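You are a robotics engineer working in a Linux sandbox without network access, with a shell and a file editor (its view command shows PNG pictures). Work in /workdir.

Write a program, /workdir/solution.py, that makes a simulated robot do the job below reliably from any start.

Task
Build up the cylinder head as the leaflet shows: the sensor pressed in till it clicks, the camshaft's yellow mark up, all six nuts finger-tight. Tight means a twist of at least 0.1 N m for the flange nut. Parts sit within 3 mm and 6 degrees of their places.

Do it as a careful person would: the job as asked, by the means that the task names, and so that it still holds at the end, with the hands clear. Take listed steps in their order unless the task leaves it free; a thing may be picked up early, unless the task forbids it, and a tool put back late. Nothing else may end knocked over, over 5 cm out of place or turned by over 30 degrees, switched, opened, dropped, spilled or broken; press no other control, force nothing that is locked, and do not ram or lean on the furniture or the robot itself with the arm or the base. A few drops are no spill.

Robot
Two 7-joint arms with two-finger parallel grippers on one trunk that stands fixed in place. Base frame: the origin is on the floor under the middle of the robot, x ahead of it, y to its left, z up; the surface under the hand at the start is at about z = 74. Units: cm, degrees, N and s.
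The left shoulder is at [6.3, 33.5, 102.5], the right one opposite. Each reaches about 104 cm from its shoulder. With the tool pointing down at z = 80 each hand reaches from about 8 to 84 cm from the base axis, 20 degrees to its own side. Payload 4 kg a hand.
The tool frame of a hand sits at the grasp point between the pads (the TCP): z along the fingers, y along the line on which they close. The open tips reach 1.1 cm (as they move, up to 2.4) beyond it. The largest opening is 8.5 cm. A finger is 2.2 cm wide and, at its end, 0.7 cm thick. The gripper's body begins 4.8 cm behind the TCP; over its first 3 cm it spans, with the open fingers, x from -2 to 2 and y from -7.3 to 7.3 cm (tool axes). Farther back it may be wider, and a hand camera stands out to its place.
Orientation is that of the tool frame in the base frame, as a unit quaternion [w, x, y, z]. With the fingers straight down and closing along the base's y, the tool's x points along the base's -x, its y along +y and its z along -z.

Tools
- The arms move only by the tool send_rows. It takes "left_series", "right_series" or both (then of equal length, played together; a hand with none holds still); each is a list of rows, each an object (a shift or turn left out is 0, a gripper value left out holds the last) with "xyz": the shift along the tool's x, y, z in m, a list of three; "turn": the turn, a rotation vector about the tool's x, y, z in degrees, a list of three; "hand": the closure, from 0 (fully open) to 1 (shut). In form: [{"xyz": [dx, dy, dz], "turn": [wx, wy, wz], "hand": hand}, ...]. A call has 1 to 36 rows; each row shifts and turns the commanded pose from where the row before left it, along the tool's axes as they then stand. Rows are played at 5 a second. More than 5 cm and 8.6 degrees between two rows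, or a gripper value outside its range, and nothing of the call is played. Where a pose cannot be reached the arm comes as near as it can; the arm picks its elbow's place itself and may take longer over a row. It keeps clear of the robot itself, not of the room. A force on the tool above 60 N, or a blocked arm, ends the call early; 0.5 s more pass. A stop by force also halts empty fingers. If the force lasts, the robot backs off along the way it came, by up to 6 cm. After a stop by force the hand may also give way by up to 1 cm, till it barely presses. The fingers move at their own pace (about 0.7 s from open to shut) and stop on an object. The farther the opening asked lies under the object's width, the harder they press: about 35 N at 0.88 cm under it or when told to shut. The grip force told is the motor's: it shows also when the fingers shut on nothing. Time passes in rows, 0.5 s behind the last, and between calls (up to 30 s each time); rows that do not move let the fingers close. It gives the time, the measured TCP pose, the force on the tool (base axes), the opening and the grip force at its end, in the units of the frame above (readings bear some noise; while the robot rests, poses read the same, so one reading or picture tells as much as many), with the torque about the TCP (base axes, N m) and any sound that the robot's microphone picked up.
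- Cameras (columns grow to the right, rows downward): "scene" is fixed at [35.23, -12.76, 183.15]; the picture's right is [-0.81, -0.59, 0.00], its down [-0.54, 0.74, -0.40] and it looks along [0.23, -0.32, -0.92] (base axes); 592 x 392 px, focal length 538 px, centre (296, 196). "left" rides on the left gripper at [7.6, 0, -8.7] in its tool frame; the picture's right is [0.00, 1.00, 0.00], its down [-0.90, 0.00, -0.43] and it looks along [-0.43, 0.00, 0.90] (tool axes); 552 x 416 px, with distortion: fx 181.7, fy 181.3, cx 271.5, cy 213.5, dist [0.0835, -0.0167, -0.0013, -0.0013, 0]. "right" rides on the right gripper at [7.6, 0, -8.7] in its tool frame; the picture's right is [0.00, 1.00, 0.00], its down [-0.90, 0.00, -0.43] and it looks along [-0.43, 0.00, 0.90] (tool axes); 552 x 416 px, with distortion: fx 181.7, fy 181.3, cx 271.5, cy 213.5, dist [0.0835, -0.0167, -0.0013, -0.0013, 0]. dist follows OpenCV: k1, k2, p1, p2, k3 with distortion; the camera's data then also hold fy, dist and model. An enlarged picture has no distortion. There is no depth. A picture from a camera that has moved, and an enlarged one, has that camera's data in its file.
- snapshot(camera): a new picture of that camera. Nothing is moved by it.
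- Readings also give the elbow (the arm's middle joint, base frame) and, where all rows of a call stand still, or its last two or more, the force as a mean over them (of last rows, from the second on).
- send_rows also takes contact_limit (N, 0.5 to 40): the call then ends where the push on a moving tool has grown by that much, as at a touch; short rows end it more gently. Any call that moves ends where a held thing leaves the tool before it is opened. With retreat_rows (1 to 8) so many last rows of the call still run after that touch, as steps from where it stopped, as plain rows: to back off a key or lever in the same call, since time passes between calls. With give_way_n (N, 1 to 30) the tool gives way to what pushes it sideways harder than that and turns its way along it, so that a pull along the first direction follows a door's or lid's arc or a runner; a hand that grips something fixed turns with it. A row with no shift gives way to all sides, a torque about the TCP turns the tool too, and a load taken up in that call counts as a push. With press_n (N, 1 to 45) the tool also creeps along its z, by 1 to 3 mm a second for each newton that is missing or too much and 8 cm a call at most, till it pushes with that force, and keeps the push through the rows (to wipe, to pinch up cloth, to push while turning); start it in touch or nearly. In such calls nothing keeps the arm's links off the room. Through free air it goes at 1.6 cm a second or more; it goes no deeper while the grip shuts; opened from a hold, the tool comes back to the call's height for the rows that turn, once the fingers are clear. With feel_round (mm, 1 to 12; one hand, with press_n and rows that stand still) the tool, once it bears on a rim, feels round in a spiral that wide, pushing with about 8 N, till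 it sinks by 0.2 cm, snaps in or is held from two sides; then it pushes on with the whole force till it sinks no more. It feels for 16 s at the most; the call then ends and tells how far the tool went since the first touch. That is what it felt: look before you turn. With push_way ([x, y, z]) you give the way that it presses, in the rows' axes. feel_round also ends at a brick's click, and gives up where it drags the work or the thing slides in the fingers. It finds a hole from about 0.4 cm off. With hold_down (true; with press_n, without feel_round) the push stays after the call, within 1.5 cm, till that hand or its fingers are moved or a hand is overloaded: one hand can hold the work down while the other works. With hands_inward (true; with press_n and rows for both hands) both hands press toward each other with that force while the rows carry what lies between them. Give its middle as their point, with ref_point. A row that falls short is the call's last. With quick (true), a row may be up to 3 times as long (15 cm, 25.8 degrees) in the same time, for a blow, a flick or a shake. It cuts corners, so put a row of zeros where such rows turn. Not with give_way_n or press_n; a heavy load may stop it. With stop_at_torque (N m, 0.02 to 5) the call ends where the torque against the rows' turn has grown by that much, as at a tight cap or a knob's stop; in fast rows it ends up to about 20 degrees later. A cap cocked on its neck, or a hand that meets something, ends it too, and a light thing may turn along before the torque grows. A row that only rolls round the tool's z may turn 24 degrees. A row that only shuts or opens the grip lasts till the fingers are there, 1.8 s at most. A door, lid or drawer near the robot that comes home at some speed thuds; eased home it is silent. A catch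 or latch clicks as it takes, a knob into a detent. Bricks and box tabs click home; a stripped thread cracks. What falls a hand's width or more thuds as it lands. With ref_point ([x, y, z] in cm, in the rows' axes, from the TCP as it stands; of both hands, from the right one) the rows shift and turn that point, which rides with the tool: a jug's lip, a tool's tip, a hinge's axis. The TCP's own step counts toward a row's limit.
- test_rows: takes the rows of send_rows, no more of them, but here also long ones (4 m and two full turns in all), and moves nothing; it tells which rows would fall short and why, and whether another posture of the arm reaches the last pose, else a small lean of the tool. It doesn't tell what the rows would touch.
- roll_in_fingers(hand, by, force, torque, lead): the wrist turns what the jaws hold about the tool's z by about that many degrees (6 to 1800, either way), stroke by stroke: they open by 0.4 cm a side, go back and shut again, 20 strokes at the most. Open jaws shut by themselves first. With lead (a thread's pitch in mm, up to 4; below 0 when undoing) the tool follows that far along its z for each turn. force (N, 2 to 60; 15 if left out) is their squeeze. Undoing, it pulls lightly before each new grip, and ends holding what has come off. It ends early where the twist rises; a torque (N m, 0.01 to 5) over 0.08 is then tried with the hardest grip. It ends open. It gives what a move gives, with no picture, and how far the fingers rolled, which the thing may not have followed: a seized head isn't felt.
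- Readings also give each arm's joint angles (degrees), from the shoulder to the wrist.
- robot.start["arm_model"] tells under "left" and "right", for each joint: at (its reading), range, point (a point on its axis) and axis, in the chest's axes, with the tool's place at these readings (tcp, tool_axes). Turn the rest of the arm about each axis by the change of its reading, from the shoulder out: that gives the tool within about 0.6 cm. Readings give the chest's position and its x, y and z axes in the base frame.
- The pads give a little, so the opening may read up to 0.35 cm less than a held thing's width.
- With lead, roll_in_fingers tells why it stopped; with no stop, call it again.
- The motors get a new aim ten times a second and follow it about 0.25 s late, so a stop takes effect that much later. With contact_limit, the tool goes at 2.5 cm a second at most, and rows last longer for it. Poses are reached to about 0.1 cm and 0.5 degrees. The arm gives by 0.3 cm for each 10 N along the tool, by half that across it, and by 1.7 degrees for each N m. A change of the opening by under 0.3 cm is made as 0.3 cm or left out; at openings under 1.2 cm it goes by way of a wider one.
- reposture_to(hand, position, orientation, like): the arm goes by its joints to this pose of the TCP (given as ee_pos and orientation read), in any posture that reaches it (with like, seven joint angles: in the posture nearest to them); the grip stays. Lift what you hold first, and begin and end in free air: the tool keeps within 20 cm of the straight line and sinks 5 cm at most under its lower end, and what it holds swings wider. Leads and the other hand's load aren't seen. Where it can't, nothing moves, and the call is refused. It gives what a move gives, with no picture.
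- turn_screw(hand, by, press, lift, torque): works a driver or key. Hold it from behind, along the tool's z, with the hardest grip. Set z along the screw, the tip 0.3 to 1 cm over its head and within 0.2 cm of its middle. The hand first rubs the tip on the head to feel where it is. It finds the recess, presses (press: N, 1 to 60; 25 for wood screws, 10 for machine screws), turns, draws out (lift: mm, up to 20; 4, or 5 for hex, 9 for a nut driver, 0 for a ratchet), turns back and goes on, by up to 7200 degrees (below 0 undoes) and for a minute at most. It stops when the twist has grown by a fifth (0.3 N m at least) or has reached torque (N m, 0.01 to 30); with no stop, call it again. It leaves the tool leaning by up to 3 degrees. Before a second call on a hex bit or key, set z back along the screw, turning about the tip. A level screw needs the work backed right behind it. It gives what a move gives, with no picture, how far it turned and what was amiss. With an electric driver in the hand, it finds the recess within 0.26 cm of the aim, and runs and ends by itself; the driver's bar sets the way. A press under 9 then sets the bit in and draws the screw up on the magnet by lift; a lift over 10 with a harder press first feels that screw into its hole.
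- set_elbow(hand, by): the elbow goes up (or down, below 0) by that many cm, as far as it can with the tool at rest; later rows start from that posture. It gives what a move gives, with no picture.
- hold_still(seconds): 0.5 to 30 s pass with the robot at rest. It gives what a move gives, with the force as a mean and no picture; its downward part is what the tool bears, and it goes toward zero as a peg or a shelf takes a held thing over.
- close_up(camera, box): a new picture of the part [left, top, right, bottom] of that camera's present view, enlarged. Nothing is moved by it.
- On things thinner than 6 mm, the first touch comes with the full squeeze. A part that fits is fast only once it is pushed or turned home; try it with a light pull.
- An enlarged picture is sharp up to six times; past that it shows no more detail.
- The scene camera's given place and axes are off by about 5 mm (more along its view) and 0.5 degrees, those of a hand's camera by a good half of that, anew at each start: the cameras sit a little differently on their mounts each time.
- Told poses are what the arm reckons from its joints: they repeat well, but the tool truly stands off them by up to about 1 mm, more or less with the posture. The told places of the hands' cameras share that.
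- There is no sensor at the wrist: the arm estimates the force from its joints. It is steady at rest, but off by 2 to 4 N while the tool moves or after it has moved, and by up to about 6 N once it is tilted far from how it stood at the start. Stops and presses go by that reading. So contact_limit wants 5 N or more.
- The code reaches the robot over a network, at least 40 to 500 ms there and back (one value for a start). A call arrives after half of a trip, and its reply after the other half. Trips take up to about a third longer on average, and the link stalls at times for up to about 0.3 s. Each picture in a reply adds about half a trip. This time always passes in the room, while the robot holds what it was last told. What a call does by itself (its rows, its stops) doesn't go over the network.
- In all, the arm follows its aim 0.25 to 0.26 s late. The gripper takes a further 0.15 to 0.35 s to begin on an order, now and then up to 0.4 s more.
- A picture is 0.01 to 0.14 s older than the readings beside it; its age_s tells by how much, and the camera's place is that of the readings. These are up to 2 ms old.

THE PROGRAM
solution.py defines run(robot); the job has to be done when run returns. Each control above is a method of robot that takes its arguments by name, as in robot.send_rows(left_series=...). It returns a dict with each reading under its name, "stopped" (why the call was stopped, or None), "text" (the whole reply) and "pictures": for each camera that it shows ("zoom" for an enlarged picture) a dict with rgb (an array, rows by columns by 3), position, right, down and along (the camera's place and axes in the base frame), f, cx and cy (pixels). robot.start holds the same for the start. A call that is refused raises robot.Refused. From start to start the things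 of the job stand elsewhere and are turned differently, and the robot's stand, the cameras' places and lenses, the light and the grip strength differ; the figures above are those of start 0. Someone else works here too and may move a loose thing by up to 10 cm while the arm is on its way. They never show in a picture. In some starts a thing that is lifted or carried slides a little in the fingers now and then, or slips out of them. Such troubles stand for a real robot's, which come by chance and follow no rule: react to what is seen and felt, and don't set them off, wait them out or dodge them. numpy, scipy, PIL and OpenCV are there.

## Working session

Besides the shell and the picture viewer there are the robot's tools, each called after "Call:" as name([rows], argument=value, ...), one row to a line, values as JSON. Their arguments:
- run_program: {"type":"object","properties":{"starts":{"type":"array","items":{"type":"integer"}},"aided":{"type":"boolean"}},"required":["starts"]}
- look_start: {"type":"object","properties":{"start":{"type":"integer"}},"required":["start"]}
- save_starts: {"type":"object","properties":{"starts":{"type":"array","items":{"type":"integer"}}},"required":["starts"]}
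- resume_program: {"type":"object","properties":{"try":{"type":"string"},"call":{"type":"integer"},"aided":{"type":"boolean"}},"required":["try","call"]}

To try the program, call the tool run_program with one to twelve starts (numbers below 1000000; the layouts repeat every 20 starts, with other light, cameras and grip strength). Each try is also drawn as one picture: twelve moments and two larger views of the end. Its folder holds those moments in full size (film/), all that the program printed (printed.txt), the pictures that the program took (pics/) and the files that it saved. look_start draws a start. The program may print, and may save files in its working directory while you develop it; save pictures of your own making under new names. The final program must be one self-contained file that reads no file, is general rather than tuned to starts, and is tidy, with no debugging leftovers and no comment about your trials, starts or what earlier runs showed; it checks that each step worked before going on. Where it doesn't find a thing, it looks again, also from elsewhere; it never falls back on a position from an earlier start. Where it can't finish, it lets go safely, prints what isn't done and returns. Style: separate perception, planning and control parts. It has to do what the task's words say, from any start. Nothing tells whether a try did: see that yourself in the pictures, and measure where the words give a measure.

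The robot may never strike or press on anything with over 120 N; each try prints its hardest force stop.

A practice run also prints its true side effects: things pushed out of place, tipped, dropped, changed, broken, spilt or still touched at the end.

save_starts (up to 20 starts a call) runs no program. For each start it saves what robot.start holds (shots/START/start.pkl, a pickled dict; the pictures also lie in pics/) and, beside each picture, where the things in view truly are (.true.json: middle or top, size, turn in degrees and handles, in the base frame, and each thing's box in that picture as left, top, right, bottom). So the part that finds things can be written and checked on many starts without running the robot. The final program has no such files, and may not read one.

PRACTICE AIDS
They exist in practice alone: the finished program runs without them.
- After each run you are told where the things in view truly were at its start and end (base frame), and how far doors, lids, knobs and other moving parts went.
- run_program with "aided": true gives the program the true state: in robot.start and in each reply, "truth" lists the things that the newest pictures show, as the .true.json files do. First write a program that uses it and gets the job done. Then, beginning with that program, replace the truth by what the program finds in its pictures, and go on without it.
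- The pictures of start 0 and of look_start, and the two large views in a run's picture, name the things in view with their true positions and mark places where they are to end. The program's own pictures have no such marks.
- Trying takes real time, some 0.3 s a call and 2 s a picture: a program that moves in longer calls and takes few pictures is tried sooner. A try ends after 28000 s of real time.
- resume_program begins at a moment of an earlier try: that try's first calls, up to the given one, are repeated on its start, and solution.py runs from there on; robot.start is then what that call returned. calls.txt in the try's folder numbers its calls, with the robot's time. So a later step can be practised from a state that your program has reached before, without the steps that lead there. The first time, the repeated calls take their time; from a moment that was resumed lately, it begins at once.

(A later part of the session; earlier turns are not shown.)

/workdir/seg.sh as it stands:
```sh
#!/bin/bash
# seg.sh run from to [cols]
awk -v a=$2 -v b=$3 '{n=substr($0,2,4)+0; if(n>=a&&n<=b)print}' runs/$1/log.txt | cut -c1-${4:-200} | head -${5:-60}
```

Call:
run_program(starts=[134,123,84,98,110,117])

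```text
start 134: the program ran to its end; ended at 998 s after 521 calls; force stops 0; side effects: none; picture: runs/035_start134/film.png
truly, at the start (base frame, cm): lash adjuster middle [66.8, -47.9, 75.8], turned 142.0 degrees; roller follower middle [69.7, -53.4, 74.9], turned -20.0 degrees; roller follower middle [61.5, -21.0, 75.4], turned 6.0 degrees; lash adjuster middle [51.6, -29.6, 75.8], turned 147.0 degrees; roller follower middle [86.4, -39.9, 74.9], turned 15.0 degrees; lash adjuster middle [48.3, -34.0, 75.8], turned -39.0 degrees; roller follower middle [57.8, -63.2, 74.9], turned -63.0 degrees; camshaft middle [38.2, -66.3, 78.1], turned 135.0 degrees; bearing cap middle [17.9, -82.6, 74.9], turned -149.0 degrees; bearing cap middle [15.5, -65.4, 74.9], turned 118.0 degrees; bearing cap middle [7.8, -79.6, 74.9], turned -78.0 degrees; flange nut middle [32.9, -44.9, 74.6], turned 23.0 degrees; flange nut middle [44.2, -81.3, 74.6], turned 32.0 degrees; flange nut middle [23.0, -65.6, 74.6], turned -150.0 degrees; flange nut middle [22.6, -59.2, 74.6], turned 44.0 degrees; flange nut middle [26.7, -74.0, 74.6], turned 105.0 degrees
truly, at the end (base frame, cm): lash adjuster middle [44.7, -52.6, 80.8], turned -146.0 degrees; roller follower middle [46.3, -54.1, 83.1], turned -135.0 degrees; lash adjuster middle [47.2, -50.1, 80.8], turned 124.0 degrees; roller follower middle [56.2, -44.2, 83.1], turned -134.0 degrees; lash adjuster middle [54.6, -42.6, 80.8], turned -122.0 degrees; roller follower middle [53.7, -46.6, 83.1], turned -135.0 degrees; lash adjuster middle [52.2, -45.1, 80.8], turned 11.0 degrees; roller follower middle [48.8, -51.6, 83.1], turned -135.0 degrees; camshaft middle [52.1, -48.3, 85.3], turned -135.0 degrees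; bearing cap middle [43.8, -56.6, 86.2], turned -135.0 degrees; bearing cap middle [51.3, -49.2, 86.2], turned -135.0 degrees; bearing cap middle [58.7, -41.7, 86.2], turned 45.0 degrees; flange nut middle [60.4, -43.4, 88.4], turned 45.0 degrees; flange nut middle [49.6, -47.4, 88.4], turned 105.0 degrees; flange nut middle [57.0, -40.0, 88.4], turned -60.0 degrees; flange nut middle [53.0, -50.8, 88.4], turned 105.0 degrees

start 123: the program ran to its end; ended at 2934 s after 1195 calls; force stops 0; side effects: none; picture: runs/035_start123/film.png
truly, at the start (base frame, cm): lash adjuster middle [74.5, 32.8, 75.8], turned 91.0 degrees; roller follower middle [81.9, 24.2, 74.9], turned -144.0 degrees; lash adjuster middle [75.2, 13.8, 74.6], turned 91.0 degrees; roller follower middle [58.1, 18.6, 74.9], turned 91.0 degrees; lash adjuster middle [66.9, 19.3, 74.6], turned 179.0 degrees; roller follower middle [52.2, 30.8, 74.9], turned -134.0 degrees; lash adjuster middle [83.2, 15.0, 75.8], turned 33.0 degrees; roller follower middle [80.0, 2.8, 74.9], turned -66.0 degrees; camshaft middle [71.2, -22.1, 78.1], turned -180.0 degrees; bearing cap middle [82.5, -4.5, 74.9], turned 150.0 degrees; bearing cap middle [69.2, -39.1, 74.9], turned -133.0 degrees; bearing cap middle [61.6, -33.5, 74.9], turned -141.0 degrees; flange nut middle [72.7, -33.0, 74.6], turned -131.0 degrees; flange nut middle [60.4, -50.9, 74.6], turned -72.0 degrees; flange nut middle [72.5, -28.4, 74.6], turned 113.0 degrees; flange nut middle [54.1, -31.7, 74.6], turned -160.0 degrees
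truly, at the end (base frame, cm): lash adjuster middle [63.8, -5.5, 80.8], turned -2.0 degrees; roller follower middle [65.9, 8.5, 83.1], turned -91.0 degrees; roller follower middle [66.0, -5.5, 83.1], turned -90.0 degrees; lash adjuster middle [63.8, 8.5, 80.8], turned 98.0 degrees; roller follower middle [66.0, 5.0, 83.1], turned -89.0 degrees; lash adjuster middle [66.4, 5.6, 80.8], turned -13.0 degrees; roller follower middle [80.0, 2.8, 74.9], turned -66.0 degrees; camshaft middle [66.0, 2.8, 85.3], turned -90.0 degrees; bearing cap middle [66.0, 14.0, 85.9], turned 90.0 degrees; bearing cap middle [65.9, -9.1, 86.2], turned -90.0 degrees; bearing cap middle [66.0, 1.5, 86.2], turned -90.0 degrees; flange nut middle [63.6, -9.0, 88.3], turned -128.0 degrees; flange nut middle [68.4, -9.0, 88.4], turned -45.0 degrees; flange nut middle [68.4, 1.5, 88.4], turned 151.0 degrees; flange nut middle [61.5, 9.1, 80.8], turned 54.0 degrees; flange nut middle [63.6, 1.5, 88.4], turned 112.0 degrees

start 84: the program ran to its end; ended at 1895 s after 971 calls; force stops 0; side effects: ch nut5 on the floor; picture: runs/035_start84/film.png
truly, at the start (base frame, cm): lash adjuster middle [50.4, 39.9, 75.8], turned -163.0 degrees; roller follower middle [64.3, 60.7, 74.9], turned -18.0 degrees; lash adjuster middle [53.0, 27.5, 75.8], turned 70.0 degrees; roller follower middle [59.5, 50.5, 75.8], turned 28.0 degrees; lash adjuster middle [53.5, 49.9, 75.8], turned 170.0 degrees; roller follower middle [54.4, 59.0, 74.9], turned -80.0 degrees; lash adjuster middle [55.6, 23.5, 75.8], turned 33.0 degrees; roller follower middle [53.5, 41.3, 74.7], turned 2.0 degrees; camshaft middle [65.0, 2.2, 76.7], turned -1.0 degrees; bearing cap middle [69.3, -12.6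, 74.9], turned -77.0 degrees; bearing cap middle [64.3, -19.3, 74.9], turned 88.0 degrees; bearing cap middle [84.2, -14.2, 74.9], turned 67.0 degrees; flange nut middle [73.6, -36.7, 74.6], turned 173.0 degrees; flange nut middle [81.7, -2.9, 74.6], turned -49.0 degrees; flange nut middle [59.5, -26.8, 74.6], turned -104.0 degrees; flange nut middle [52.8, 9.3, 74.6], turned 100.0 degrees
truly, at the end (base frame, cm): lash adjuster middle [63.8, 23.5, 80.8], turned 101.0 degrees; roller follower middle [66.0, 23.5, 83.1], turned -90.0 degrees; lash adjuster middle [63.5, 20.6, 82.4], turned -9.0 degrees; roller follower middle [66.0, 12.9, 83.1], turned -90.0 degrees; lash adjuster middle [63.8, 13.0, 80.8], turned 54.0 degrees; roller follower middle [66.0, 9.5, 83.1], turned -90.0 degrees; lash adjuster middle [63.8, 9.5, 80.8], turned -29.0 degrees; roller follower middle [61.0, 61.4, 74.9], turned 30.0 degrees; camshaft middle [66.0, 17.7, 85.3], turned -90.0 degrees; bearing cap middle [66.0, 16.4, 86.2], turned -90.0 degrees; bearing cap middle [66.0, 5.9, 86.2], turned 90.0 degrees; bearing cap middle [66.0, 27.0, 86.2], turned 90.0 degrees; flange nut middle [66.8, 6.1, 87.9], turned -97.0 degrees; flange nut middle [68.4, 16.5, 88.4], turned -16.0 degrees; flange nut middle [63.6, 16.5, 88.4], turned -15.0 degrees; flange nut middle [63.6, 6.0, 88.4], turned 90.0 degrees

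start 98: the program ran to its end; ended at 1458 s after 682 calls; force stops 0; side effects: none; picture: runs/035_start98/film.png
truly, at the start (base frame, cm): lash adjuster middle [73.3, 25.3, 75.8], turned 10.0 degrees; roller follower middle [75.8, 35.3, 74.9], turned -93.0 degrees; lash adjuster middle [54.2, 3.0, 75.8], turned -52.0 degrees; roller follower middle [51.7, 21.4, 74.9], turned -149.0 degrees; lash adjuster middle [87.9, 21.1, 75.8], turned -2.0 degrees; roller follower middle [55.5, 10.1, 74.9], turned -7.0 degrees; lash adjuster middle [58.9, 23.7, 76.7], turned 29.0 degrees; roller follower middle [54.2, 38.7, 74.9], turned -5.0 degrees; camshaft middle [82.8, -4.0, 76.2], turned 89.0 degrees; bearing cap middle [58.3, -55.1, 74.9], turned 61.0 degrees; bearing cap middle [74.8, -40.1, 74.9], turned -140.0 degrees; bearing cap middle [59.4, -34.3, 74.9], turned 55.0 degrees; flange nut middle [77.2, -18.2, 74.6], turned 13.0 degrees; flange nut middle [62.5, -41.3, 74.6], turned 65.0 degrees; flange nut middle [53.4, -42.7, 74.6], turned 114.0 degrees; flange nut middle [78.5, -32.9, 74.6], turned 124.0 degrees
truly, at the end (base frame, cm): lash adjuster middle [63.8, -10.6, 80.8], turned 25.0 degrees; roller follower middle [74.7, 28.5, 74.9], turned -100.0 degrees; lash adjuster middle [63.9, -0.6, 82.4], turned 12.0 degrees; roller follower middle [66.0, -7.0, 83.1], turned -90.0 degrees; lash adjuster middle [63.8, -7.0, 80.8], turned 40.0 degrees; roller follower middle [65.9, -10.5, 83.1], turned -90.0 degrees; lash adjuster middle [63.8, 3.5, 80.8], turned 79.0 degrees; roller follower middle [66.0, 3.5, 83.1], turned -90.0 degrees; camshaft middle [66.0, -2.3, 85.3], turned -90.0 degrees; bearing cap middle [66.0, 6.9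, 86.2], turned -90.0 degrees; bearing cap middle [66.0, -3.6, 86.2], turned -90.0 degrees; bearing cap middle [66.0, -14.1, 86.2], turned 90.0 degrees; flange nut middle [63.6, 7.0, 88.4], turned 29.0 degrees; flange nut middle [63.6, -3.5, 88.4], turned 90.0 degrees; flange nut middle [68.4, -14.0, 88.4], turned 134.0 degrees; flange nut middle [68.4, 7.0, 88.4], turned 81.0 degrees

start 110: the program ran to its end; ended at 1001 s after 533 calls; force stops 0; side effects: none; picture: runs/035_start110/film.png
truly, at the start (base frame, cm): lash adjuster middle [77.8, -5.8, 75.8], turned 122.0 degrees; roller follower middle [64.2, -15.0, 75.8], turned 73.0 degrees; lash adjuster middle [48.0, -26.0, 75.8], turned -6.0 degrees; roller follower middle [72.3, -48.0, 74.9], turned -180.0 degrees; lash adjuster middle [51.4, -56.1, 75.8], turned 97.0 degrees; roller follower middle [87.4, -31.6, 74.9], turned 79.0 degrees; lash adjuster middle [81.9, -23.4, 75.8], turned -166.0 degrees; roller follower middle [63.2, -45.2, 74.9], turned 151.0 degrees; camshaft middle [36.0, -59.0, 78.1], turned 122.0 degrees; bearing cap middle [38.9, -37.0, 74.9], turned -45.0 degrees; bearing cap middle [56.9, -59.8, 74.9], turned -91.0 degrees; bearing cap middle [28.1, -73.9, 74.9], turned 148.0 degrees; flange nut middle [15.9, -59.9, 74.6], turned 138.0 degrees; flange nut middle [14.9, -73.0, 74.6], turned -132.0 degrees; flange nut middle [32.9, -42.1, 74.6], turned -170.0 degrees; flange nut middle [28.4, -85.7, 74.6], turned 144.0 degrees
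truly, at the end (base frame, cm): lash adjuster middle [54.6, -35.5, 80.8], turned 145.0 degrees; roller follower middle [48.8, -44.5, 83.1], turned -135.0 degrees; lash adjuster middle [52.2, -38.0, 80.8], turned 36.0 degrees; roller follower middle [56.2, -37.1, 83.1], turned -135.0 degrees; roller follower middle [46.3, -46.9, 83.1], turned -135.0 degrees; lash adjuster middle [47.2, -43.0, 80.8], turned -124.0 degrees; roller follower middle [53.7, -39.5, 83.1], turned -135.0 degrees; camshaft middle [52.2, -41.1, 85.3], turned -135.0 degrees; bearing cap middle [39.1, -33.9, 74.9], turned -44.0 degrees; bearing cap middle [56.9, -59.8, 74.9], turned -91.0 degrees; bearing cap middle [28.1, -73.9, 74.9], turned 148.0 degrees; flange nut middle [15.9, -59.9, 74.6], turned 138.0 degrees; flange nut middle [14.9, -73.0, 74.6], turned -132.0 degrees; flange nut middle [32.9, -42.1, 74.6], turned -170.0 degrees; flange nut middle [28.4, -85.7, 74.6], turned 144.0 degrees; flange nut middle [21.4, -67.5, 74.6], turned -69.0 degrees

start 117: the program ran to its end; ended at 1511 s after 694 calls; force stops 0; side effects: none; picture: runs/035_start117/film.png
truly, at the start (base frame, cm): lash adjuster middle [59.3, 34.7, 74.6], turned 178.0 degrees; roller follower middle [52.7, 58.9, 74.9], turned 178.0 degrees; lash adjuster middle [53.8, 16.1, 75.8], turned -139.0 degrees; roller follower middle [79.2, 33.5, 74.9], turned -137.0 degrees; lash adjuster middle [52.2, 46.4, 75.8], turned -125.0 degrees; roller follower middle [55.8, 29.7, 75.3], turned -116.0 degrees; lash adjuster middle [71.9, 46.8, 75.8], turned -90.0 degrees; roller follower middle [53.5, 23.1, 74.9], turned 133.0 degrees; camshaft middle [71.3, -5.3, 78.1], turned -170.0 degrees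; bearing cap middle [81.7, -18.6, 74.9], turned 164.0 degrees; bearing cap middle [69.5, -19.0, 74.9], turned -14.0 degrees; bearing cap middle [68.9, -27.7, 74.9], turned 126.0 degrees; flange nut middle [88.4, -23.1, 74.6], turned -86.0 degrees; flange nut middle [82.0, 12.3, 74.6], turned -141.0 degrees; flange nut middle [59.5, -19.6, 74.6], turned 96.0 degrees; flange nut middle [54.1, -9.5, 74.6], turned 28.0 degrees
truly, at the end (base frame, cm): lash adjuster middle [57.3, 26.6, 74.6], turned 175.0 degrees; roller follower middle [66.0, 9.5, 83.1], turned -90.0 degrees; lash adjuster middle [63.8, 13.0, 80.8], turned -127.0 degrees; roller follower middle [66.0, 23.5, 83.1], turned -90.0 degrees; lash adjuster middle [63.8, 23.5, 80.8], turned 128.0 degrees; roller follower middle [55.9, 30.4, 74.9], turned -120.0 degrees; roller follower middle [66.0, 13.0, 83.1], turned -90.0 degrees; camshaft middle [66.0, 17.7, 85.3], turned -90.0 degrees; bearing cap middle [66.1, 16.4, 86.2], turned -90.0 degrees; bearing cap middle [66.0, 27.0, 86.2], turned -90.0 degrees; bearing cap middle [66.0, 6.0, 86.2], turned 90.0 degrees; flange nut middle [63.6, 16.5, 88.4], turned -135.0 degrees; flange nut middle [63.6, 27.0, 88.4], turned -119.0 degrees; flange nut middle [68.4, 27.0, 88.4], turned 179.0 degrees; flange nut middle [68.4, 16.5, 88.4], turned 45.0 degrees; flange nut middle [68.4, 6.0, 88.4], turned -90.0 degrees
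```

```bash
cd /workdir; for s in 134 123 84 98 110 117; do echo == $s; grep -E "CHAOS|TROUBLE|SEATS|GAVEUP|Error|END|SLID" runs/035_start$s/log.txt | cut -c1-135 | head -42; done
```

```text
== 134
[  94  194.3] CHAOS adjuster [3.87, -2.25, 13.86]
[  94  194.3] TROUBLE put the lash adjuster has slipped out
[  99  203.2]   SEATS 4 [1]
[ 102  206.5]   SEATS inf [1]
[ 124  244.8] CHAOS follower [3.71, -0.01, 13.3]
[ 124  244.8] TROUBLE put the roller follower has slipped out
[ 129  252.1]   SEATS 4 [0, 0, 1, 0]
[ 132  256.8]   SEATS inf [0, 0, 1, 0]
[ 148  286.3] CHAOS follower [6.63, 0.08, 13.37]
[ 148  286.3] TROUBLE put the roller follower has slipped out
[ 153  294.1]   SEATS 4 [0, 0, 1]
[ 156  298.7]   SEATS inf [0, 0, 1]
[ 164  314.4] TROUBLE grasp the roller follower is not where it was
[ 167  318.8]   SEATS 4 [0, 0]
[ 171  321.2]   SEATS inf [0, 0]
[ 274  552.5] CHAOS camshaft [-5.29, -0.05, 19.26]
[ 274  552.5] TROUBLE put the camshaft has slipped out
[ 277  556.6]   SEATS 4 [0]
[ 325  641.7] TROUBLE inspect the camshaft does not sit in its place
[ 325  641.7]   SEATS inf [0]
[ 395  772.1] CHAOS cap [-0.28, 0.08, 18.84]
[ 395  772.1] TROUBLE put the bearing cap has slipped out
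[ 401  781.4]   SEATS 4 [1]
[ 403  784.9]   SEATS inf [1]
[ 439  849.9] CHAOS nut [10.56, 2.28, 19.44]
[ 439  849.9] TROUBLE put the flange nut has slipped out
[ 444  858.0]   SEATS 4 [0, 0, 0, 0, 1]
[ 446  861.1]   SEATS inf [0, 0, 0, 0, 1]
[ 478  918.7] CHAOS nut [-10.65, 2.68, 19.47]
[ 478  918.7] TROUBLE put the flange nut has slipped out
[ 483  926.2]   SEATS 4 [0, 1, 0]
[ 485  929.2]   SEATS inf [0, 1, 0]
[ 521  997.5] END real 920 cpu 152
== 123
[  63  131.3] CHAOS adjuster [-4.16, -2.31, 13.72]
[  63  131.3] TROUBLE put the lash adjuster has slipped out
[  72  147.4] TROUBLE inspect the lash adjuster does not sit in its place
[  78  157.0] TROUBLE inspect the lash adjuster does not sit in its place
[  78  157.0]   SEATS 4 [0, 0, 0]
[ 127  266.4] TROUBLE inspect the lash adjuster does not sit in its place
[ 133  275.6] TROUBLE inspect the lash adjuster does not sit in its place
[ 139  285.4] TROUBLE inspect the lash adjuster does not sit in its place
[ 139  285.4]   SEATS inf [0, 0, 0]
[ 274  618.6] TROUBLE choose no further lash adjuster is to be seen
[ 277  623.8] GAVEUP no further lash adjuster is to be seen []
[ 295  663.5] CHAOS follower [-6.46, 0.01, 13.3]
[ 295  663.5] TROUBLE put the roller follower has slipped out
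[ 298  667.6]   SEATS 4 [0, 0, 0]
[ 300  673.0]   SEATS inf [0, 0, 0]
[ 306  682.8] TROUBLE inspect the lash adjuster does not sit in its place
[ 309  687.0]   SEATS 4 [0]
[ 360  799.9] TROUBLE inspect the lash adjuster does not sit in its place
[ 360  799.9]   SEATS inf [0]
[ 375  839.2] TROUBLE choose no further lash adjuster can be taken
[ 378  843.8]   SEATS 4 [0]
[ 380  846.5]   SEATS inf [0]
[ 386  856.3] TROUBLE choose no further lash adjuster can be taken
[ 389  860.9]   SEATS 4 [0]
[ 392  863.6]   SEATS inf [0]
[ 398  873.8] TROUBLE choose no further lash adjuster can be taken
[ 401  878.4]   SEATS 4 [0]
[ 403  881.1]   SEATS inf [0]
[ 409  890.6] TROUBLE choose no further lash adjuster can be taken
[ 412  895.1] GAVEUP no further lash adjuster can be taken ['adjuster[-4.07, 0.37, 6.84] up[-1.0, -0.04, -0.01] s0.77']
[ 455 1008.3] TROUBLE grasp the sensor is not where it was
[ 458 1012.4]   SEATS 4 [0]
[ 461 1014.8]   SEATS inf [0]
[ 489 1095.6]   inhand SLID s 0.96 [-0.08, -0.01, 0.21, 0.28, 1.19, 0.26] 
[ 526 1174.6] CHAOS camshaft [-5.31, -0.09, 19.17]
[ 526 1174.6] TROUBLE put the camshaft has slipped out
[ 529 1178.9]   SEATS 4 [0]
[ 584 1302.3] TROUBLE inspect the camshaft does not sit in its place
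[ 584 1302.3]   SEATS inf [0]
[ 615 1372.0] TROUBLE take the bearing cap did not come up
[ 618 1376.0]   SEATS 4 [0, 0, 0]
[ 621 1379.6]   SEATS inf [0, 0, 0]
== 84
[  84  154.0] CHAOS adjuster [6.52, -2.22, 13.84]
[  84  154.0] TROUBLE put the lash adjuster has slipped out
[  89  160.9]   SEATS 4 [0, 1]
[  91  164.4]   SEATS inf [0, 1]
[ 111  194.5] CHAOS adjuster [-3.98, -2.23, 13.67]
[ 111  194.5] TROUBLE put the lash adjuster has slipped out
[ 120  209.0] TROUBLE inspect the lash adjuster does not sit in its place
[ 120  209.0]   SEATS 4 [0]
[ 169  297.5] TROUBLE inspect the lash adjuster does not sit in its place
[ 169  297.5]   SEATS inf [0]
[ 224  411.4] TROUBLE choose no further lash adjuster is to be seen
[ 227  415.2] GAVEUP no further lash adjuster is to be seen []
[ 261  475.4] CHAOS follower [-6.75, 0.03, 13.31]
[ 261  475.4] TROUBLE put the roller follower has slipped out
[ 264  479.2]   SEATS 4 [0, 0]
[ 267  483.8]   SEATS inf [0, 0]
[ 491  925.0] TROUBLE build the roller follower gets no nearer to its place
[ 491  925.0] GAVEUP the roller follower gets no nearer to its place ['follower[-44.8, -5.2, 0.65] up[-0.0, 0.0, 1.0] s1.00']
[ 565 1113.7] CHAOS camshaft [-5.14, 0.04, 19.25]
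[ 565 1113.7] TROUBLE put the camshaft has slipped out
[ 568 1117.5]   SEATS 4 [0]
[ 619 1208.5] TROUBLE inspect the camshaft does not sit in its place
[ 619 1208.5]   SEATS inf [0]
[ 655 1275.9] CHAOS cap [10.52, -2.27, 20.11]
[ 655 1275.9] TROUBLE put the bearing cap has slipped out
[ 660 1282.7]   SEATS 4 [0, 0, 1]
[ 662 1285.2]   SEATS inf [0, 0, 1]
[ 732 1408.6] CHAOS nut [10.66, 1.65, 19.36]
[ 732 1408.6] TROUBLE put the flange nut has slipped out
[ 741 1422.0] TROUBLE inspect the flange nut does not sit in its place
[ 741 1422.0]   SEATS 4 [0, 0, 0, 0, 0]
[ 787 1519.1] TROUBLE inspect the flange nut does not sit in its place
[ 794 1529.8] TROUBLE inspect the flange nut does not sit in its place
[ 800 1538.5] TROUBLE inspect the flange nut does not sit in its place
[ 806 1546.9] TROUBLE inspect the flange nut does not sit in its place
[ 812 1555.4] TROUBLE inspect the flange nut does not sit in its place
[ 812 1555.4]   SEATS inf [0, 0, 0, 0, 0]
[ 850 1641.1] CHAOS nut [11.24, 2.15, 19.45]
[ 850 1641.1] TROUBLE put the flange nut has slipped out
[ 853 1644.7] GAVEUP the flange nut has slipped out ['nut[19.41, 15.73, 0.5] up[0.0, 0.0, 1.0] s0.85', 'nut[35.45, -9.27, 0.5] up[0.0, 
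[ 967 1885.7] TROUBLE choose no further flange nut is to be seen
[ 970 1889.3] GAVEUP no further flange nut is to be seen []
== 98
[  40   89.3] CHAOS adjuster [-3.89, -2.18, 13.67]
[  40   89.3] TROUBLE put the lash adjuster has slipped out
[  50  106.6] TROUBLE inspect the lash adjuster does not sit in its place
[  56  115.8] TROUBLE inspect the lash adjuster does not sit in its place
[  56  115.8]   SEATS 4 [0, 0, 0, 0]
[ 103  230.5] TROUBLE inspect the lash adjuster does not sit in its place
[ 109  239.9] TROUBLE inspect the lash adjuster does not sit in its place
[ 115  250.3] TROUBLE inspect the lash adjuster does not sit in its place
[ 121  260.2] TROUBLE inspect the lash adjuster does not sit in its place
[ 121  260.2]   SEATS inf [0, 0, 0, 0]
[ 159  344.9] CHAOS adjuster [6.71, -2.28, 13.63]
[ 159  344.9] TROUBLE put the lash adjuster has slipped out
[ 169  363.3] TROUBLE inspect the lash adjuster does not sit in its place
[ 171  365.8]   SEATS 4 [0, 0, 1]
[ 215  472.5] TROUBLE inspect the lash adjuster does not sit in its place
[ 221  482.7] TROUBLE inspect the lash adjuster does not sit in its place
[ 221  482.7]   SEATS inf [0, 0, 1]
[ 237  528.8] TROUBLE grasp the lash adjuster is not where it was
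[ 240  533.1] GAVEUP the lash adjuster is not where it was ['adjuster[-24.54, 22.01, 1.6] up[-0.0, -0.0, 1.0] s0.83', 'adjuster[-2.27, 
[ 258  573.0] CHAOS adjuster [3.86, -3.13, 13.58]
[ 258  573.0] TROUBLE put the lash adjuster has slipped out
[ 264  581.7]   SEATS 4 [1]
[ 267  585.8]   SEATS inf [1]
[ 293  636.0] TROUBLE grasp the roller follower is not where it was
[ 296  640.2]   SEATS 4 [0, 0]
[ 300  644.5]   SEATS inf [0, 0]
[ 412  907.0] CHAOS camshaft [23.08, 5.35, 9.88]
[ 412  907.0] TROUBLE put the camshaft has slipped out
[ 415  911.2]   SEATS 4 [0]
[ 417  914.4]   SEATS inf [0]
[ 464 1009.2] TROUBLE cross stopped in row 6 (right hand): the held thing left the tool; the commanded pose is now the measured one
[ 467 1013.3]   SEATS 4 [0, 0]
[ 471 1016.3]   SEATS inf [0, 0]
[ 511 1133.6] TROUBLE take the bearing cap did not come up
[ 514 1137.7]   SEATS 4 [0]
[ 517 1143.1]   SEATS inf [0]
[ 570 1263.2] CHAOS nut [10.58, 2.49, 19.42]
[ 570 1263.2] TROUBLE put the flange nut has slipped out
[ 575 1270.6]   SEATS 4 [0, 0, 0, 0, 0, 1]
[ 577 1273.3]   SEATS inf [0, 0, 0, 0, 0, 1]
[ 609 1330.9] CHAOS nut [10.42, -2.32, 19.4]
[ 609 1330.9] TROUBLE put the flange nut has slipped out
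== 110
[  53   84.5] TROUBLE cross stopped in row 6 (right hand): the held thing left the tool; the commanded pose is now the measured one
[  56   88.5]   SEATS 4 [0, 0, 0, 0]
[  82  124.6]   SEATS inf [0, 0, 0, 0]
[ 112  176.7] CHAOS adjuster [-6.34, -2.31, 13.72]
[ 112  176.7] TROUBLE put the lash adjuster has slipped out
[ 117  184.5]   SEATS 4 [1, 0, 0]
[ 119  188.7]   SEATS inf [1, 0, 0]
[ 203  381.8] TROUBLE cross stopped in row 8 (right hand): the held thing left the tool; the commanded pose is now the measured one
[ 212  395.6] TROUBLE inspect the roller follower does not sit in its place
[ 212  395.6]   SEATS 4 [0, 0, 0]
[ 215  400.1]   SEATS inf [0, 0, 0]
[ 258  501.0] TROUBLE take the roller follower did not come up
[ 261  504.9]   SEATS 4 [0]
[ 265  508.2]   SEATS inf [0]
[ 369  733.7] CHAOS camshaft [-5.2, 0.03, 19.31]
[ 369  733.7] TROUBLE put the camshaft has slipped out
[ 372  737.6]   SEATS 4 [0]
[ 417  812.8] TROUBLE inspect the camshaft does not sit in its place
[ 417  812.8]   SEATS inf [0]
[ 443  854.5] TROUBLE inspect the camshaft does not sit in its place
[ 446  858.9]   SEATS 4 [0]
[ 449  861.8]   SEATS inf [0]
[ 466  889.4] TROUBLE grasp the fingers did not close on the camshaft
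[ 469  893.3]   SEATS 4 [0]
[ 472  898.0]   SEATS inf [0]
[ 498  944.0] TROUBLE inspect the camshaft does not sit in its place
[ 501  948.5]   SEATS 4 [0]
[ 503  951.2]   SEATS inf [0]
[ 529  993.2] TROUBLE inspect the camshaft does not sit in its place
[ 532  997.4] GAVEUP the camshaft does not sit in its place ['camshaft[-2.58, -0.03, 11.23] up[0.0, 0.1, 0.99] s0.74']
[ 533 1001.3] END real 986 cpu 218
== 117
[ 116  267.0] TROUBLE cross stopped in row 7 (left hand): the held thing left the tool; the commanded pose is now the measured one
[ 119  271.1]   SEATS 4 [0]
[ 168  372.7] TROUBLE inspect the lash adjuster does not sit in its place
[ 168  372.7]   SEATS inf [0]
[ 208  561.1] TROUBLE choose no further lash adjuster can be taken
[ 211  566.4] GAVEUP no further lash adjuster can be taken ['adjuster[-10.19, -8.7, 0.6] up[-1.0, -0.0, -0.0] s0.84', 'adjuster[-7.87, 
[ 229  605.1] CHAOS follower [6.75, -0.15, 13.15]
[ 229  605.1] TROUBLE put the roller follower has slipped out
[ 232  609.2]   SEATS 4 [0, 0, 0]
[ 234  615.0]   SEATS inf [0, 0, 0]
[ 244  632.3] TROUBLE inspect the lash adjuster does not sit in its place
[ 247  636.5]   SEATS 4 [0]
[ 250  639.0]   SEATS inf [0]
[ 256  648.8] TROUBLE choose no further lash adjuster can be taken
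[ 259  656.1]   SEATS 4 [0]
[ 261  658.6]   SEATS inf [0]
[ 267  668.1] TROUBLE choose no further lash adjuster can be taken
[ 270  676.4]   SEATS 4 [0]
[ 272  678.8]   SEATS inf [0]
[ 278  688.3] TROUBLE choose no further lash adjuster can be taken
[ 281  697.5]   SEATS 4 [0]
[ 283  700.0]   SEATS inf [0]
[ 289  710.0] TROUBLE choose no further lash adjuster can be taken
[ 292  718.9] GAVEUP no further lash adjuster can be taken ['adjuster[-10.19, -8.68, 0.6] up[-1.0, -0.0, -0.0] s0.61']
[ 345  814.7] CHAOS sensor [7.08, 4.74, 15.86]
[ 345  814.7] TROUBLE put the sensor has slipped out
[ 351  825.9]   SEATS 4 [1]
[ 353  829.7]   SEATS inf [1]
[ 415  957.5] CHAOS cap [0.81, -0.09, 18.83]
[ 415  957.5] TROUBLE put the bearing cap has slipped out
[ 421  967.5]   SEATS 4 [0, 1]
[ 424  971.1]   SEATS inf [0, 1]
[ 481 1084.1] CHAOS nut [-0.12, -2.72, 19.38]
[ 481 1084.1] TROUBLE put the flange nut has slipped out
[ 490 1098.2] TROUBLE inspect the flange nut does not sit in its place
[ 490 1098.2]   SEATS 4 [0, 0, 0, 0, 0]
[ 538 1195.0] TROUBLE inspect the flange nut does not sit in its place
[ 544 1204.5] TROUBLE inspect the flange nut does not sit in its place
[ 550 1214.2] TROUBLE inspect the flange nut does not sit in its place
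[ 550 1214.2]   SEATS inf [0, 0, 0, 0, 0]
[ 622 1372.5] TROUBLE put the flange nut does not go into its place
[ 630 1384.6]   SEATS 4 [0, 0, 0]
```

```bash
cd /workdir && ./seg.sh 035_start117 108 260 170 150 | grep -v -E "head s|offset" | head -90; cat f1.py | head -40
```

```text
[ 109  239.8]   looked adjuster[-18.21, -6.35, 0.6] up[-1.0, -0.0, 0.0] s0.35 => ['adjuster[-18.23, -6.64, 0.6] up[-1.0, -0.0, 0.0] s0.76']
[ 109  239.8] TAKE l adjuster[-18.23, -6.64, 0.6] up[-1.0, -0.0, 0.0] s0.76 cost 9.39 w 1.2 lean 0 0 hold [2.0, 0.0, 2.11] -> [11.65, -10.53, 0.6]
[ 111  258.2]   lying [0.02, -0.01, 0.0, -0.14, 0.0, -0.0] s 0.73 108
[ 115  265.0]   held w 1.16 F [-1.0, -1.5, 0.6] M [0.29, -0.07, -0.16]
[ 116  267.0]    . send_rows l 19  [-9.47, -8.3, 16.76] F [-0.6, -2.2, 1.5] w 0.0 stopped in row 7 (left hand): the held thing left the tool;  {'heard': 'thud'}
[ 116  267.0] TROUBLE cross stopped in row 7 (left hand): the held thing left the tool; the commanded pose is now the measured one
[ 119  271.1]   backed off [-9.46, -8.37, 20.8] load False
[ 119  271.1]   SEATS 4 [0]
[ 122  275.4]   swept [-9.42, -8.33] 1
[ 125  279.6]   swept [-5.12, 6.77] 1
[ 128  284.4]   swept [-39.12, 6.77] 1
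[ 132  294.2]   swept [30.88, 6.77] 1
[ 135  304.7]   swept [-22.12, 18.77] 0
[ 138  308.4]   swept [11.88, 18.77] 1
[ 141  312.9]   swept [-22.12, -4.23] 1
[ 143  317.4]   swept [11.88, -4.23] 0
[ 146  320.9]   swept [-5.12, 20.77] 1
[ 148  325.3]   swept [-5.12, -6.23] 0
[ 150  329.4]   swept [-39.12, 24.77] 0
[ 155  339.7]   swept [30.88, 24.77] 2
[ 158  350.7]   swept [-57.12, 4.77] 0
[ 162  359.1]   swept [48.88, 4.77] 1
[ 162  359.1]   searched 14 lacks ['adjuster'] ['follower[-6.59, -12.39, 0.65] up[0.0, -0.0, 1.0] s0.71', 'follower[-13.88, -10.17, 0.65] up[-0.0, -0.0, 1.0] s0.71', 'adj
[ 164  365.2]   seated s 0.47 [0.22, -0.33, 0.25, 18.75, -11.06, -1.29]
[ 166  368.7]   seated s 0.08 [-0.02, -0.03, -0.61, 0.49, -0.22, 0.0]
[ 168  372.7]   seated s 0.56 [0.04, -0.03, 0.47, 10.88, 17.84, -0.05]
[ 168  372.7] TROUBLE inspect the lash adjuster does not sit in its place
[ 168  372.7]   SEATS inf [0]
[ 170  376.2]   INHEAD adjuster[-9.54, -3.63, 11.93] up[-1.0, -0.04, 0.08] s0.48 144
[ 172  383.0]   INHEAD adjuster[0.21, -3.6, 14.69] up[-0.99, -0.13, 0.01] s0.50 127
[ 174  389.9]   INHEAD adjuster[11.21, -4.49, 12.33] up[0.13, -0.02, 0.99] s0.41 152
[ 176  397.6]   seated s 0.79 [0.01, -0.0, 0.04, 0.05, -0.06, 0.0]
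[ 178  400.4]   seated s 0.78 [-0.01, 0.01, 0.03, -0.25, 0.2, 0.0]
[ 180  403.7]   seated s 0.72 [0.01, -0.0, 0.03, 0.12, 0.02, -0.01]
[ 182  406.9]   looked adjuster[-10.31, -9.1, 0.6] up[-1.0, -0.0, 0.0] s0.39 => ['adjuster[-10.47, -9.41, 0.6] up[-1.0, -0.0, 0.0] s0.83']
[ 182  406.9] SHOVE l adjuster[-10.47, -9.41, 0.6] up[-1.0, -0.0, 0.0] s0.83 from [-11.8, -12.25, 2.93] lean 45 [2.68, 1.11, 0.0]
[ 184  419.1]    . reposture r 0 {'hand': 'right', 'position': [19.98, -61.11, 111.17], 'orientation': [-0.001, 0.853, -0.522, 0.002], 'like': [np.float64(-63.85764004428
[ 189  434.5]   shoved adjuster[-8.15, -8.45, 0.6] up[-1.0, -0.0, 0.0] s0.83
[ 192  463.3]   looked adjuster[-8.15, -8.45, 0.6] up[-1.0, -0.0, 0.0] s0.04 => ['adjuster[-10.31, -9.05, 0.6] up[-1.0, -0.0, 0.0] s0.82']
[ 192  463.3] SHOVE l adjuster[-10.31, -9.05, 0.6] up[-1.0, -0.0, 0.0] s0.82 from [-11.68, -11.91, 2.93] lean 45 [2.68, 1.11, 0.0]
[ 198  490.8]   shoved adjuster[-8.01, -8.2, 0.6] up[-1.0, -0.0, 0.0] s0.82
[ 200  511.4]   looked adjuster[-8.01, -8.2, 0.6] up[-1.0, -0.0, 0.0] s0.13 => ['adjuster[-10.22, -8.89, 0.6] up[-1.0, -0.0, 0.0] s0.64']
[ 200  511.4] SHOVE l adjuster[-10.22, -8.89, 0.6] up[-1.0, -0.0, 0.0] s0.64 from [-11.6, -11.75, 2.93] lean 45 [2.68, 1.11, 0.0]
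[ 205  531.6]   shoved adjuster[-7.87, -7.95, 0.6] up[-1.0, -0.0, 0.0] s0.64
[ 208  561.1]   looked adjuster[-7.87, -7.95, 0.6] up[-1.0, -0.0, 0.0] s0.11 => ['adjuster[-10.19, -8.7, 0.6] up[-1.0, -0.0, -0.0] s0.84', 'adjuster[-7.87, -7.95, 0.6] up
[ 208  561.1] TROUBLE choose no further lash adjuster can be taken
[ 211  566.4]   backed off [-4.91, -12.66, 13.14] load False
[ 211  566.4] GAVEUP no further lash adjuster can be taken ['adjuster[-10.19, -8.7, 0.6] up[-1.0, -0.0, -0.0] s0.84', 'adjuster[-7.87, -7.95, 0.6] up[-1.0, -0.0, 0.0] s0.
[ 215  577.1]   swept [0.0, 2.0] 1
[ 215  577.1] SURVEY [65.9, 16.46, 74.0] -89.86 {'head': 1, 'leaflet': 1, 'tray': 1, 'rest': 1, 'block': 1, 'adjuster': 4, 'follower': 4, 'nut': 6, 'sensor': 1, 'cap': 3,
[ 217  584.4]   looked follower[-42.43, -13.14, 0.65] up[0.0, -0.0, 1.0] s0.74 => ['follower[-42.43, -13.14, 0.65] up[-0.0, 0.0, 1.0] s0.74']
[ 217  584.4] TAKE l follower[-42.43, -13.14, 0.65] up[-0.0, 0.0, 1.0] s0.74 cost 1.73 w 5.9 lean 7 8 hold [0.05, 0.0, 2.34] -> [7.0, 0.0, 8.2]
[ 219  588.0]   lying [0.01, -0.03, 0.0, 0.0, -0.0, 0.03] s 0.76 236
[ 223  595.3]   held w 5.88 F [-0.9, -1.8, 0.8] M [0.34, -0.24, -0.24]
[ 225  599.5]   inhand  s 0.76 [-0.01, 0.02, -0.0, 0.89, 0.13, 0.36] 
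[ 229  605.1] CHAOS follower [6.75, -0.15, 13.15]
[ 229  605.1] TROUBLE put the roller follower has slipped out
[ 232  609.2]   backed off [6.78, -0.21, 17.17] load False
[ 232  609.2]   SEATS 4 [0, 0, 0]
[ 234  615.0]   swept [6.75, -0.15] 0
[ 234  615.0]   searched 1 lacks [] []
[ 234  615.0]   SEATS inf [0, 0, 0]
[ 236  618.4]   seated s 0.73 [0.01, 0.02, -0.03, -0.25, 0.34, -0.01]
[ 238  621.1]   seated s 0.66 [-0.0, 0.02, 0.04, 0.34, 0.13, 0.0]
[ 240  625.0]   seated s 0.27 [-0.02, -0.01, -0.03, 0.34, -0.16, 0.01]
[ 242  628.3]   seated s 0.26 [-0.05, -0.01, 0.26, 0.52, -0.97, -0.01]
[ 244  632.3]   seated s 0.35 [0.07, 0.0, 0.32, -0.85, 1.71, 0.01]
[ 244  632.3] TROUBLE inspect the lash adjuster does not sit in its place
[ 247  636.5]   backed off [4.05, -6.0, 19.56] load False
[ 247  636.5]   SEATS 4 [0]
[ 250  639.0]   swept [4.54, -6.0] 1
[ 250  639.0]   searched 1 lacks [] []
[ 250  639.0]   SEATS inf [0]
[ 252  642.7]   seated s 0.66 [0.0, 0.01, 0.0, -0.42, 0.55, 0.01]
[ 254  645.5]   seated s 0.65 [-0.01, 0.02, 0.04, 0.31, 0.02, -0.01]
[ 256  648.8]   looked adjuster[-10.17, -8.66, 0.6] up[-1.0, -0.0, -0.0] s0.60 => ['adjuster[-10.17, -8.66, 0.6] up[-1.0, -0.0, -0.0] s0.60']
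[ 256  648.8] TROUBLE choose no further lash adjuster can be taken
[ 259  656.1]   backed off [-8.16, -10.96, 14.16] load False
[ 259  656.1]   SEATS 4 [0]
"""chain of transfers for the loose things of a kind in a logged scene"""
from dv import *
def load(run,n):
    e=views(run,0,n)[-1]; sc=scene_of(e['scene']); st=pickle.load(open(rundir(run)+'/start.pkl','rb'))
    return sc,{s:Reach(st,s) for s in('left','right')}
def H(sc,p): return carry(inverse(sc.head.pose),p).round(1).tolist()
def lean(T): return round(float(angle_between(T[:3,2],-Z)))
def chain(sc,R,kind,t):
    seats=[s for st in seats_in(sc.head.pose) for s in st if s.kind is kind and not any(f.kind is kind and np.linalg.norm(f.pose[:2,3]-s.pose[:2,3])<.5 for f in sc.fitted)]
    for k in range(9):
        P=Planner(sc,R,[]); t0=time.time(); tr=P.next_transfer([t],seats,'left')
        print('  ',H(sc,t.middle),t.pose[2,:3].round(2),'taking',round(float(P.taking_cost(t)),1),end=' ')
        if tr is None: print('NONE'); return
        print(tr.side[0],'cost',round(float(tr.cost),1),'w',tr.width,'lean',lean(tr.pick),lean(tr.goal@inverse(t.pose)@tr.pick),'rise',round(tr.goal[2,3]-tr.seat.pose[2,3],2),round(time.time()-t0),'s')
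        if tr.seat in seats: return
        sc.loose.remove(t); t=Thing(kind,tr.seat.pose); sc.loose.append(t)
if __name__=='__main__':
    run,n,name=sys.argv[1],int(sys.argv[2]),sys.argv[3]
    sc,R=load(run,n); kind=[k for k in KINDS.values() if name in k.name][0]
    for t in [t for t in sc.loose if t.kind is kind]:
        if t.pose[2,2]<.9: print('thing'); chain(sc,R,kind,t)
```

```bash
cd /workdir && ./seg.sh 035_start110 360 533 190 150 | grep -v -E "head s|offset|swept" | head -70
```

```text
[ 363  722.7]   held w 1.88 F [0.1, 0.1, -6.9] M [-0.24, -0.13, 0.03]
[ 365  728.4]   inhand  s 0.8 [0.03, 0.02, 0.01, 0.02, 0.5, -0.07] 
[ 369  733.7] CHAOS camshaft [-5.2, 0.03, 19.31]
[ 369  733.7] TROUBLE put the camshaft has slipped out
[ 372  737.6]   backed off [-5.19, -0.03, 23.28] load False
[ 372  737.6]   SEATS 4 [0]
[ 413  798.7]   searched 14 lacks ['camshaft'] []
[ 415  809.5]   seated s 0.7 [0.01, -0.01, -0.05, 3.9, -0.02, 0.12]
[ 417  812.8]   seated s 0.68 [0.02, -0.03, -0.06, 3.77, 0.04, -0.09]
[ 417  812.8] TROUBLE inspect the camshaft does not sit in its place
[ 417  812.8]   SEATS inf [0]
[ 419  816.0]   seated s 0.78 [0.01, -0.05, 0.03, -0.19, 0.07, -0.16]
[ 421  818.4]   seated s 0.77 [0.02, -0.02, 0.01, -0.53, -0.03, 0.01]
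[ 423  820.9]   seated s 0.77 [0.02, -0.03, -0.04, -0.28, -0.04, -0.12]
[ 425  823.2]   seated s 0.76 [0.02, -0.06, 0.04, -0.13, 0.2, 0.43]
[ 427  826.5]   looked camshaft[-2.46, -0.03, 11.19] up[0.0, 0.07, 1.0] s0.71 => ['camshaft[-2.46, -0.03, 11.19] up[0.0, 0.07, 1.0] s0.71']
[ 427  826.5] TAKE r camshaft[-2.46, -0.03, 11.19] up[0.0, 0.07, 1.0] s0.71 cost 2.15 w 1.9 lean 0 4 hold [5.25, 0.0, 1.24] -> [0.0, 0.0, 11.3]
[ 429  830.5]   lying [0.02, 0.03, 0.0, 0.0, 0.0, 0.03] s 0.82 390
[ 433  837.0]   held w 1.84 F [0.8, -0.7, -6.6] M [0.34, -0.05, -0.08]
[ 435  838.9]   inhand  s 0.8 [-0.03, -0.01, 0.21, 0.61, -4.45, -0.12] 
[ 437  845.8]   lower True [-0.01, 0.01, -0.07]
[ 439  848.2]   PUT camshaft seat [0.0, 0.0, 11.3]
[ 441  851.1]   seated s 0.7 [0.02, -0.04, -0.08, 3.84, -0.05, -0.07]
[ 443  854.5]   seated s 0.73 [0.02, -0.03, -0.07, 4.99, -0.12, 0.02]
[ 443  854.5] TROUBLE inspect the camshaft does not sit in its place
[ 446  858.9]   backed off [-5.9, 1.93, 38.11] load False
[ 446  858.9]   SEATS 4 [0]
[ 449  861.8]   searched 1 lacks [] ['camshaft[-2.48, -0.03, 11.23] up[0.0, 0.09, 1.0] s0.73']
[ 449  861.8]   SEATS inf [0]
[ 451  865.5]   seated s 0.88 [-0.14, -0.13, -0.27, 2.17, 3.86, -2.0]
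[ 453  869.1]   seated s 0.82 [0.01, -0.05, 0.03, -0.14, 0.05, -0.16]
[ 455  871.5]   seated s 0.81 [0.03, -0.03, 0.03, -0.42, -0.02, 0.04]
[ 457  874.0]   seated s 0.79 [0.02, -0.03, -0.04, -0.3, -0.05, -0.12]
[ 459  876.3]   seated s 0.82 [0.02, -0.05, 0.03, -0.16, 0.14, 0.5]
[ 461  879.5]   looked camshaft[-2.47, -0.04, 11.19] up[0.0, 0.07, 1.0] s0.69 => ['camshaft[-2.47, -0.04, 11.19] up[0.0, 0.07, 1.0] s0.69']
[ 461  879.5] TAKE r camshaft[-2.47, -0.04, 11.19] up[0.0, 0.07, 1.0] s0.69 cost 2.15 w 1.9 lean 0 4 hold [5.25, -0.0, 1.24] -> [0.0, 0.0, 11.3]
[ 463  883.7]   lying [0.03, 0.02, 0.0, 0.0, 0.01, 0.02] s 0.82 391
[ 466  889.4] TROUBLE grasp the fingers did not close on the camshaft
[ 469  893.3]   backed off [-5.15, -0.11, 16.44] load False
[ 469  893.3]   SEATS 4 [0]
[ 472  898.0]   searched 1 lacks [] ['camshaft[-2.57, -0.06, 11.2] up[0.0, 0.09, 1.0] s0.74']
[ 472  898.0]   SEATS inf [0]
[ 474  902.5]   seated s 0.82 [0.01, -0.02, 0.05, -0.4, 0.0, -0.28]
[ 476  904.8]   seated s 0.77 [0.03, -0.03, 0.04, -0.33, -0.09, -0.01]
[ 478  907.2]   seated s 0.83 [0.03, -0.02, -0.01, -0.35, 0.03, -0.19]
[ 480  910.0]   seated s 0.76 [0.01, -0.04, 0.01, -0.12, 0.17, 0.38]
[ 482  915.4]   looked camshaft[-2.52, -0.14, 11.2] up[-0.0, 0.09, 1.0] s0.69 => ['camshaft[-2.52, -0.14, 11.2] up[-0.0, 0.09, 1.0] s0.69']
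[ 482  915.4] TAKE r camshaft[-2.52, -0.14, 11.2] up[-0.0, 0.09, 1.0] s0.69 cost 3.05 w 1.9 lean 1 4 hold [5.25, 0.0, 1.24] -> [-0.0, -0.0, 11.3]
[ 484  919.6]   lying [-0.03, 0.05, 0.0, -0.0, -0.0, 0.07] s 0.83 375
[ 488  926.8]   held w 1.84 F [0.2, -0.6, -7.4] M [-0.12, 0.21, -0.06]
[ 490  928.9]   inhand  s 0.77 [-0.0, 0.02, 0.73, -0.45, -5.41, 0.06] 
[ 492  935.7]   lower True [0.08, 0.03, -0.11]
[ 494  938.1]   PUT camshaft seat [0.0, 0.0, 11.3]
[ 496  940.8]   seated s 0.69 [0.06, -0.04, -0.07, 4.0, -0.02, 0.01]
[ 498  944.0]   seated s 0.73 [0.05, -0.03, -0.07, 4.84, -0.06, -0.03]
[ 498  944.0] TROUBLE inspect the camshaft does not sit in its place
[ 501  948.5]   backed off [0.78, 6.03, 37.35] load False
[ 501  948.5]   SEATS 4 [0]
[ 503  951.2]   searched 1 lacks [] ['camshaft[-2.45, 0.02, 11.19] up[0.0, 0.08, 1.0] s0.62']
[ 503  951.2]   SEATS inf [0]
[ 505  954.8]   seated s 0.75 [-0.03, -0.04, -0.05, -0.11, -0.14, -0.41]
[ 507  957.1]   seated s 0.74 [-0.02, -0.05, -0.05, -0.17, -0.07, -0.35]
[ 509  959.6]   seated s 0.7 [-0.01, -0.02, -0.01, -0.0, -0.07, -0.3]
[ 511  961.9]   seated s 0.74 [-0.03, -0.06, -0.05, -0.38, -0.07, -0.03]
[ 513  966.1]   looked camshaft[-2.41, -0.07, 11.13] up[0.0, 0.08, 1.0] s0.73 => ['camshaft[-2.41, -0.07, 11.13] up[0.0, 0.08, 1.0] s0.73']
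[ 513  966.1] TAKE r camshaft[-2.41, -0.07, 11.13] up[0.0, 0.08, 1.0] s0.73 cost 3.05 w 1.9 lean 1 4 hold [5.25, -0.0, 1.24] -> [-0.0, -0.0, 11.3]
[ 515  969.9]   lying [0.0, -0.0, 0.0, -0.0, 0.01, 0.24] s 0.82 376
[ 519  976.4]   held w 1.84 F [-0.1, -0.5, -7.4] M [-0.1, 0.31, -0.04]
[ 521  978.3]   inhand  s 0.8 [-0.06, 0.03, 0.69, -0.47, -5.05, 0.13] 
[ 523  984.8]   lower True [-0.06, 0.04, -0.1]
```

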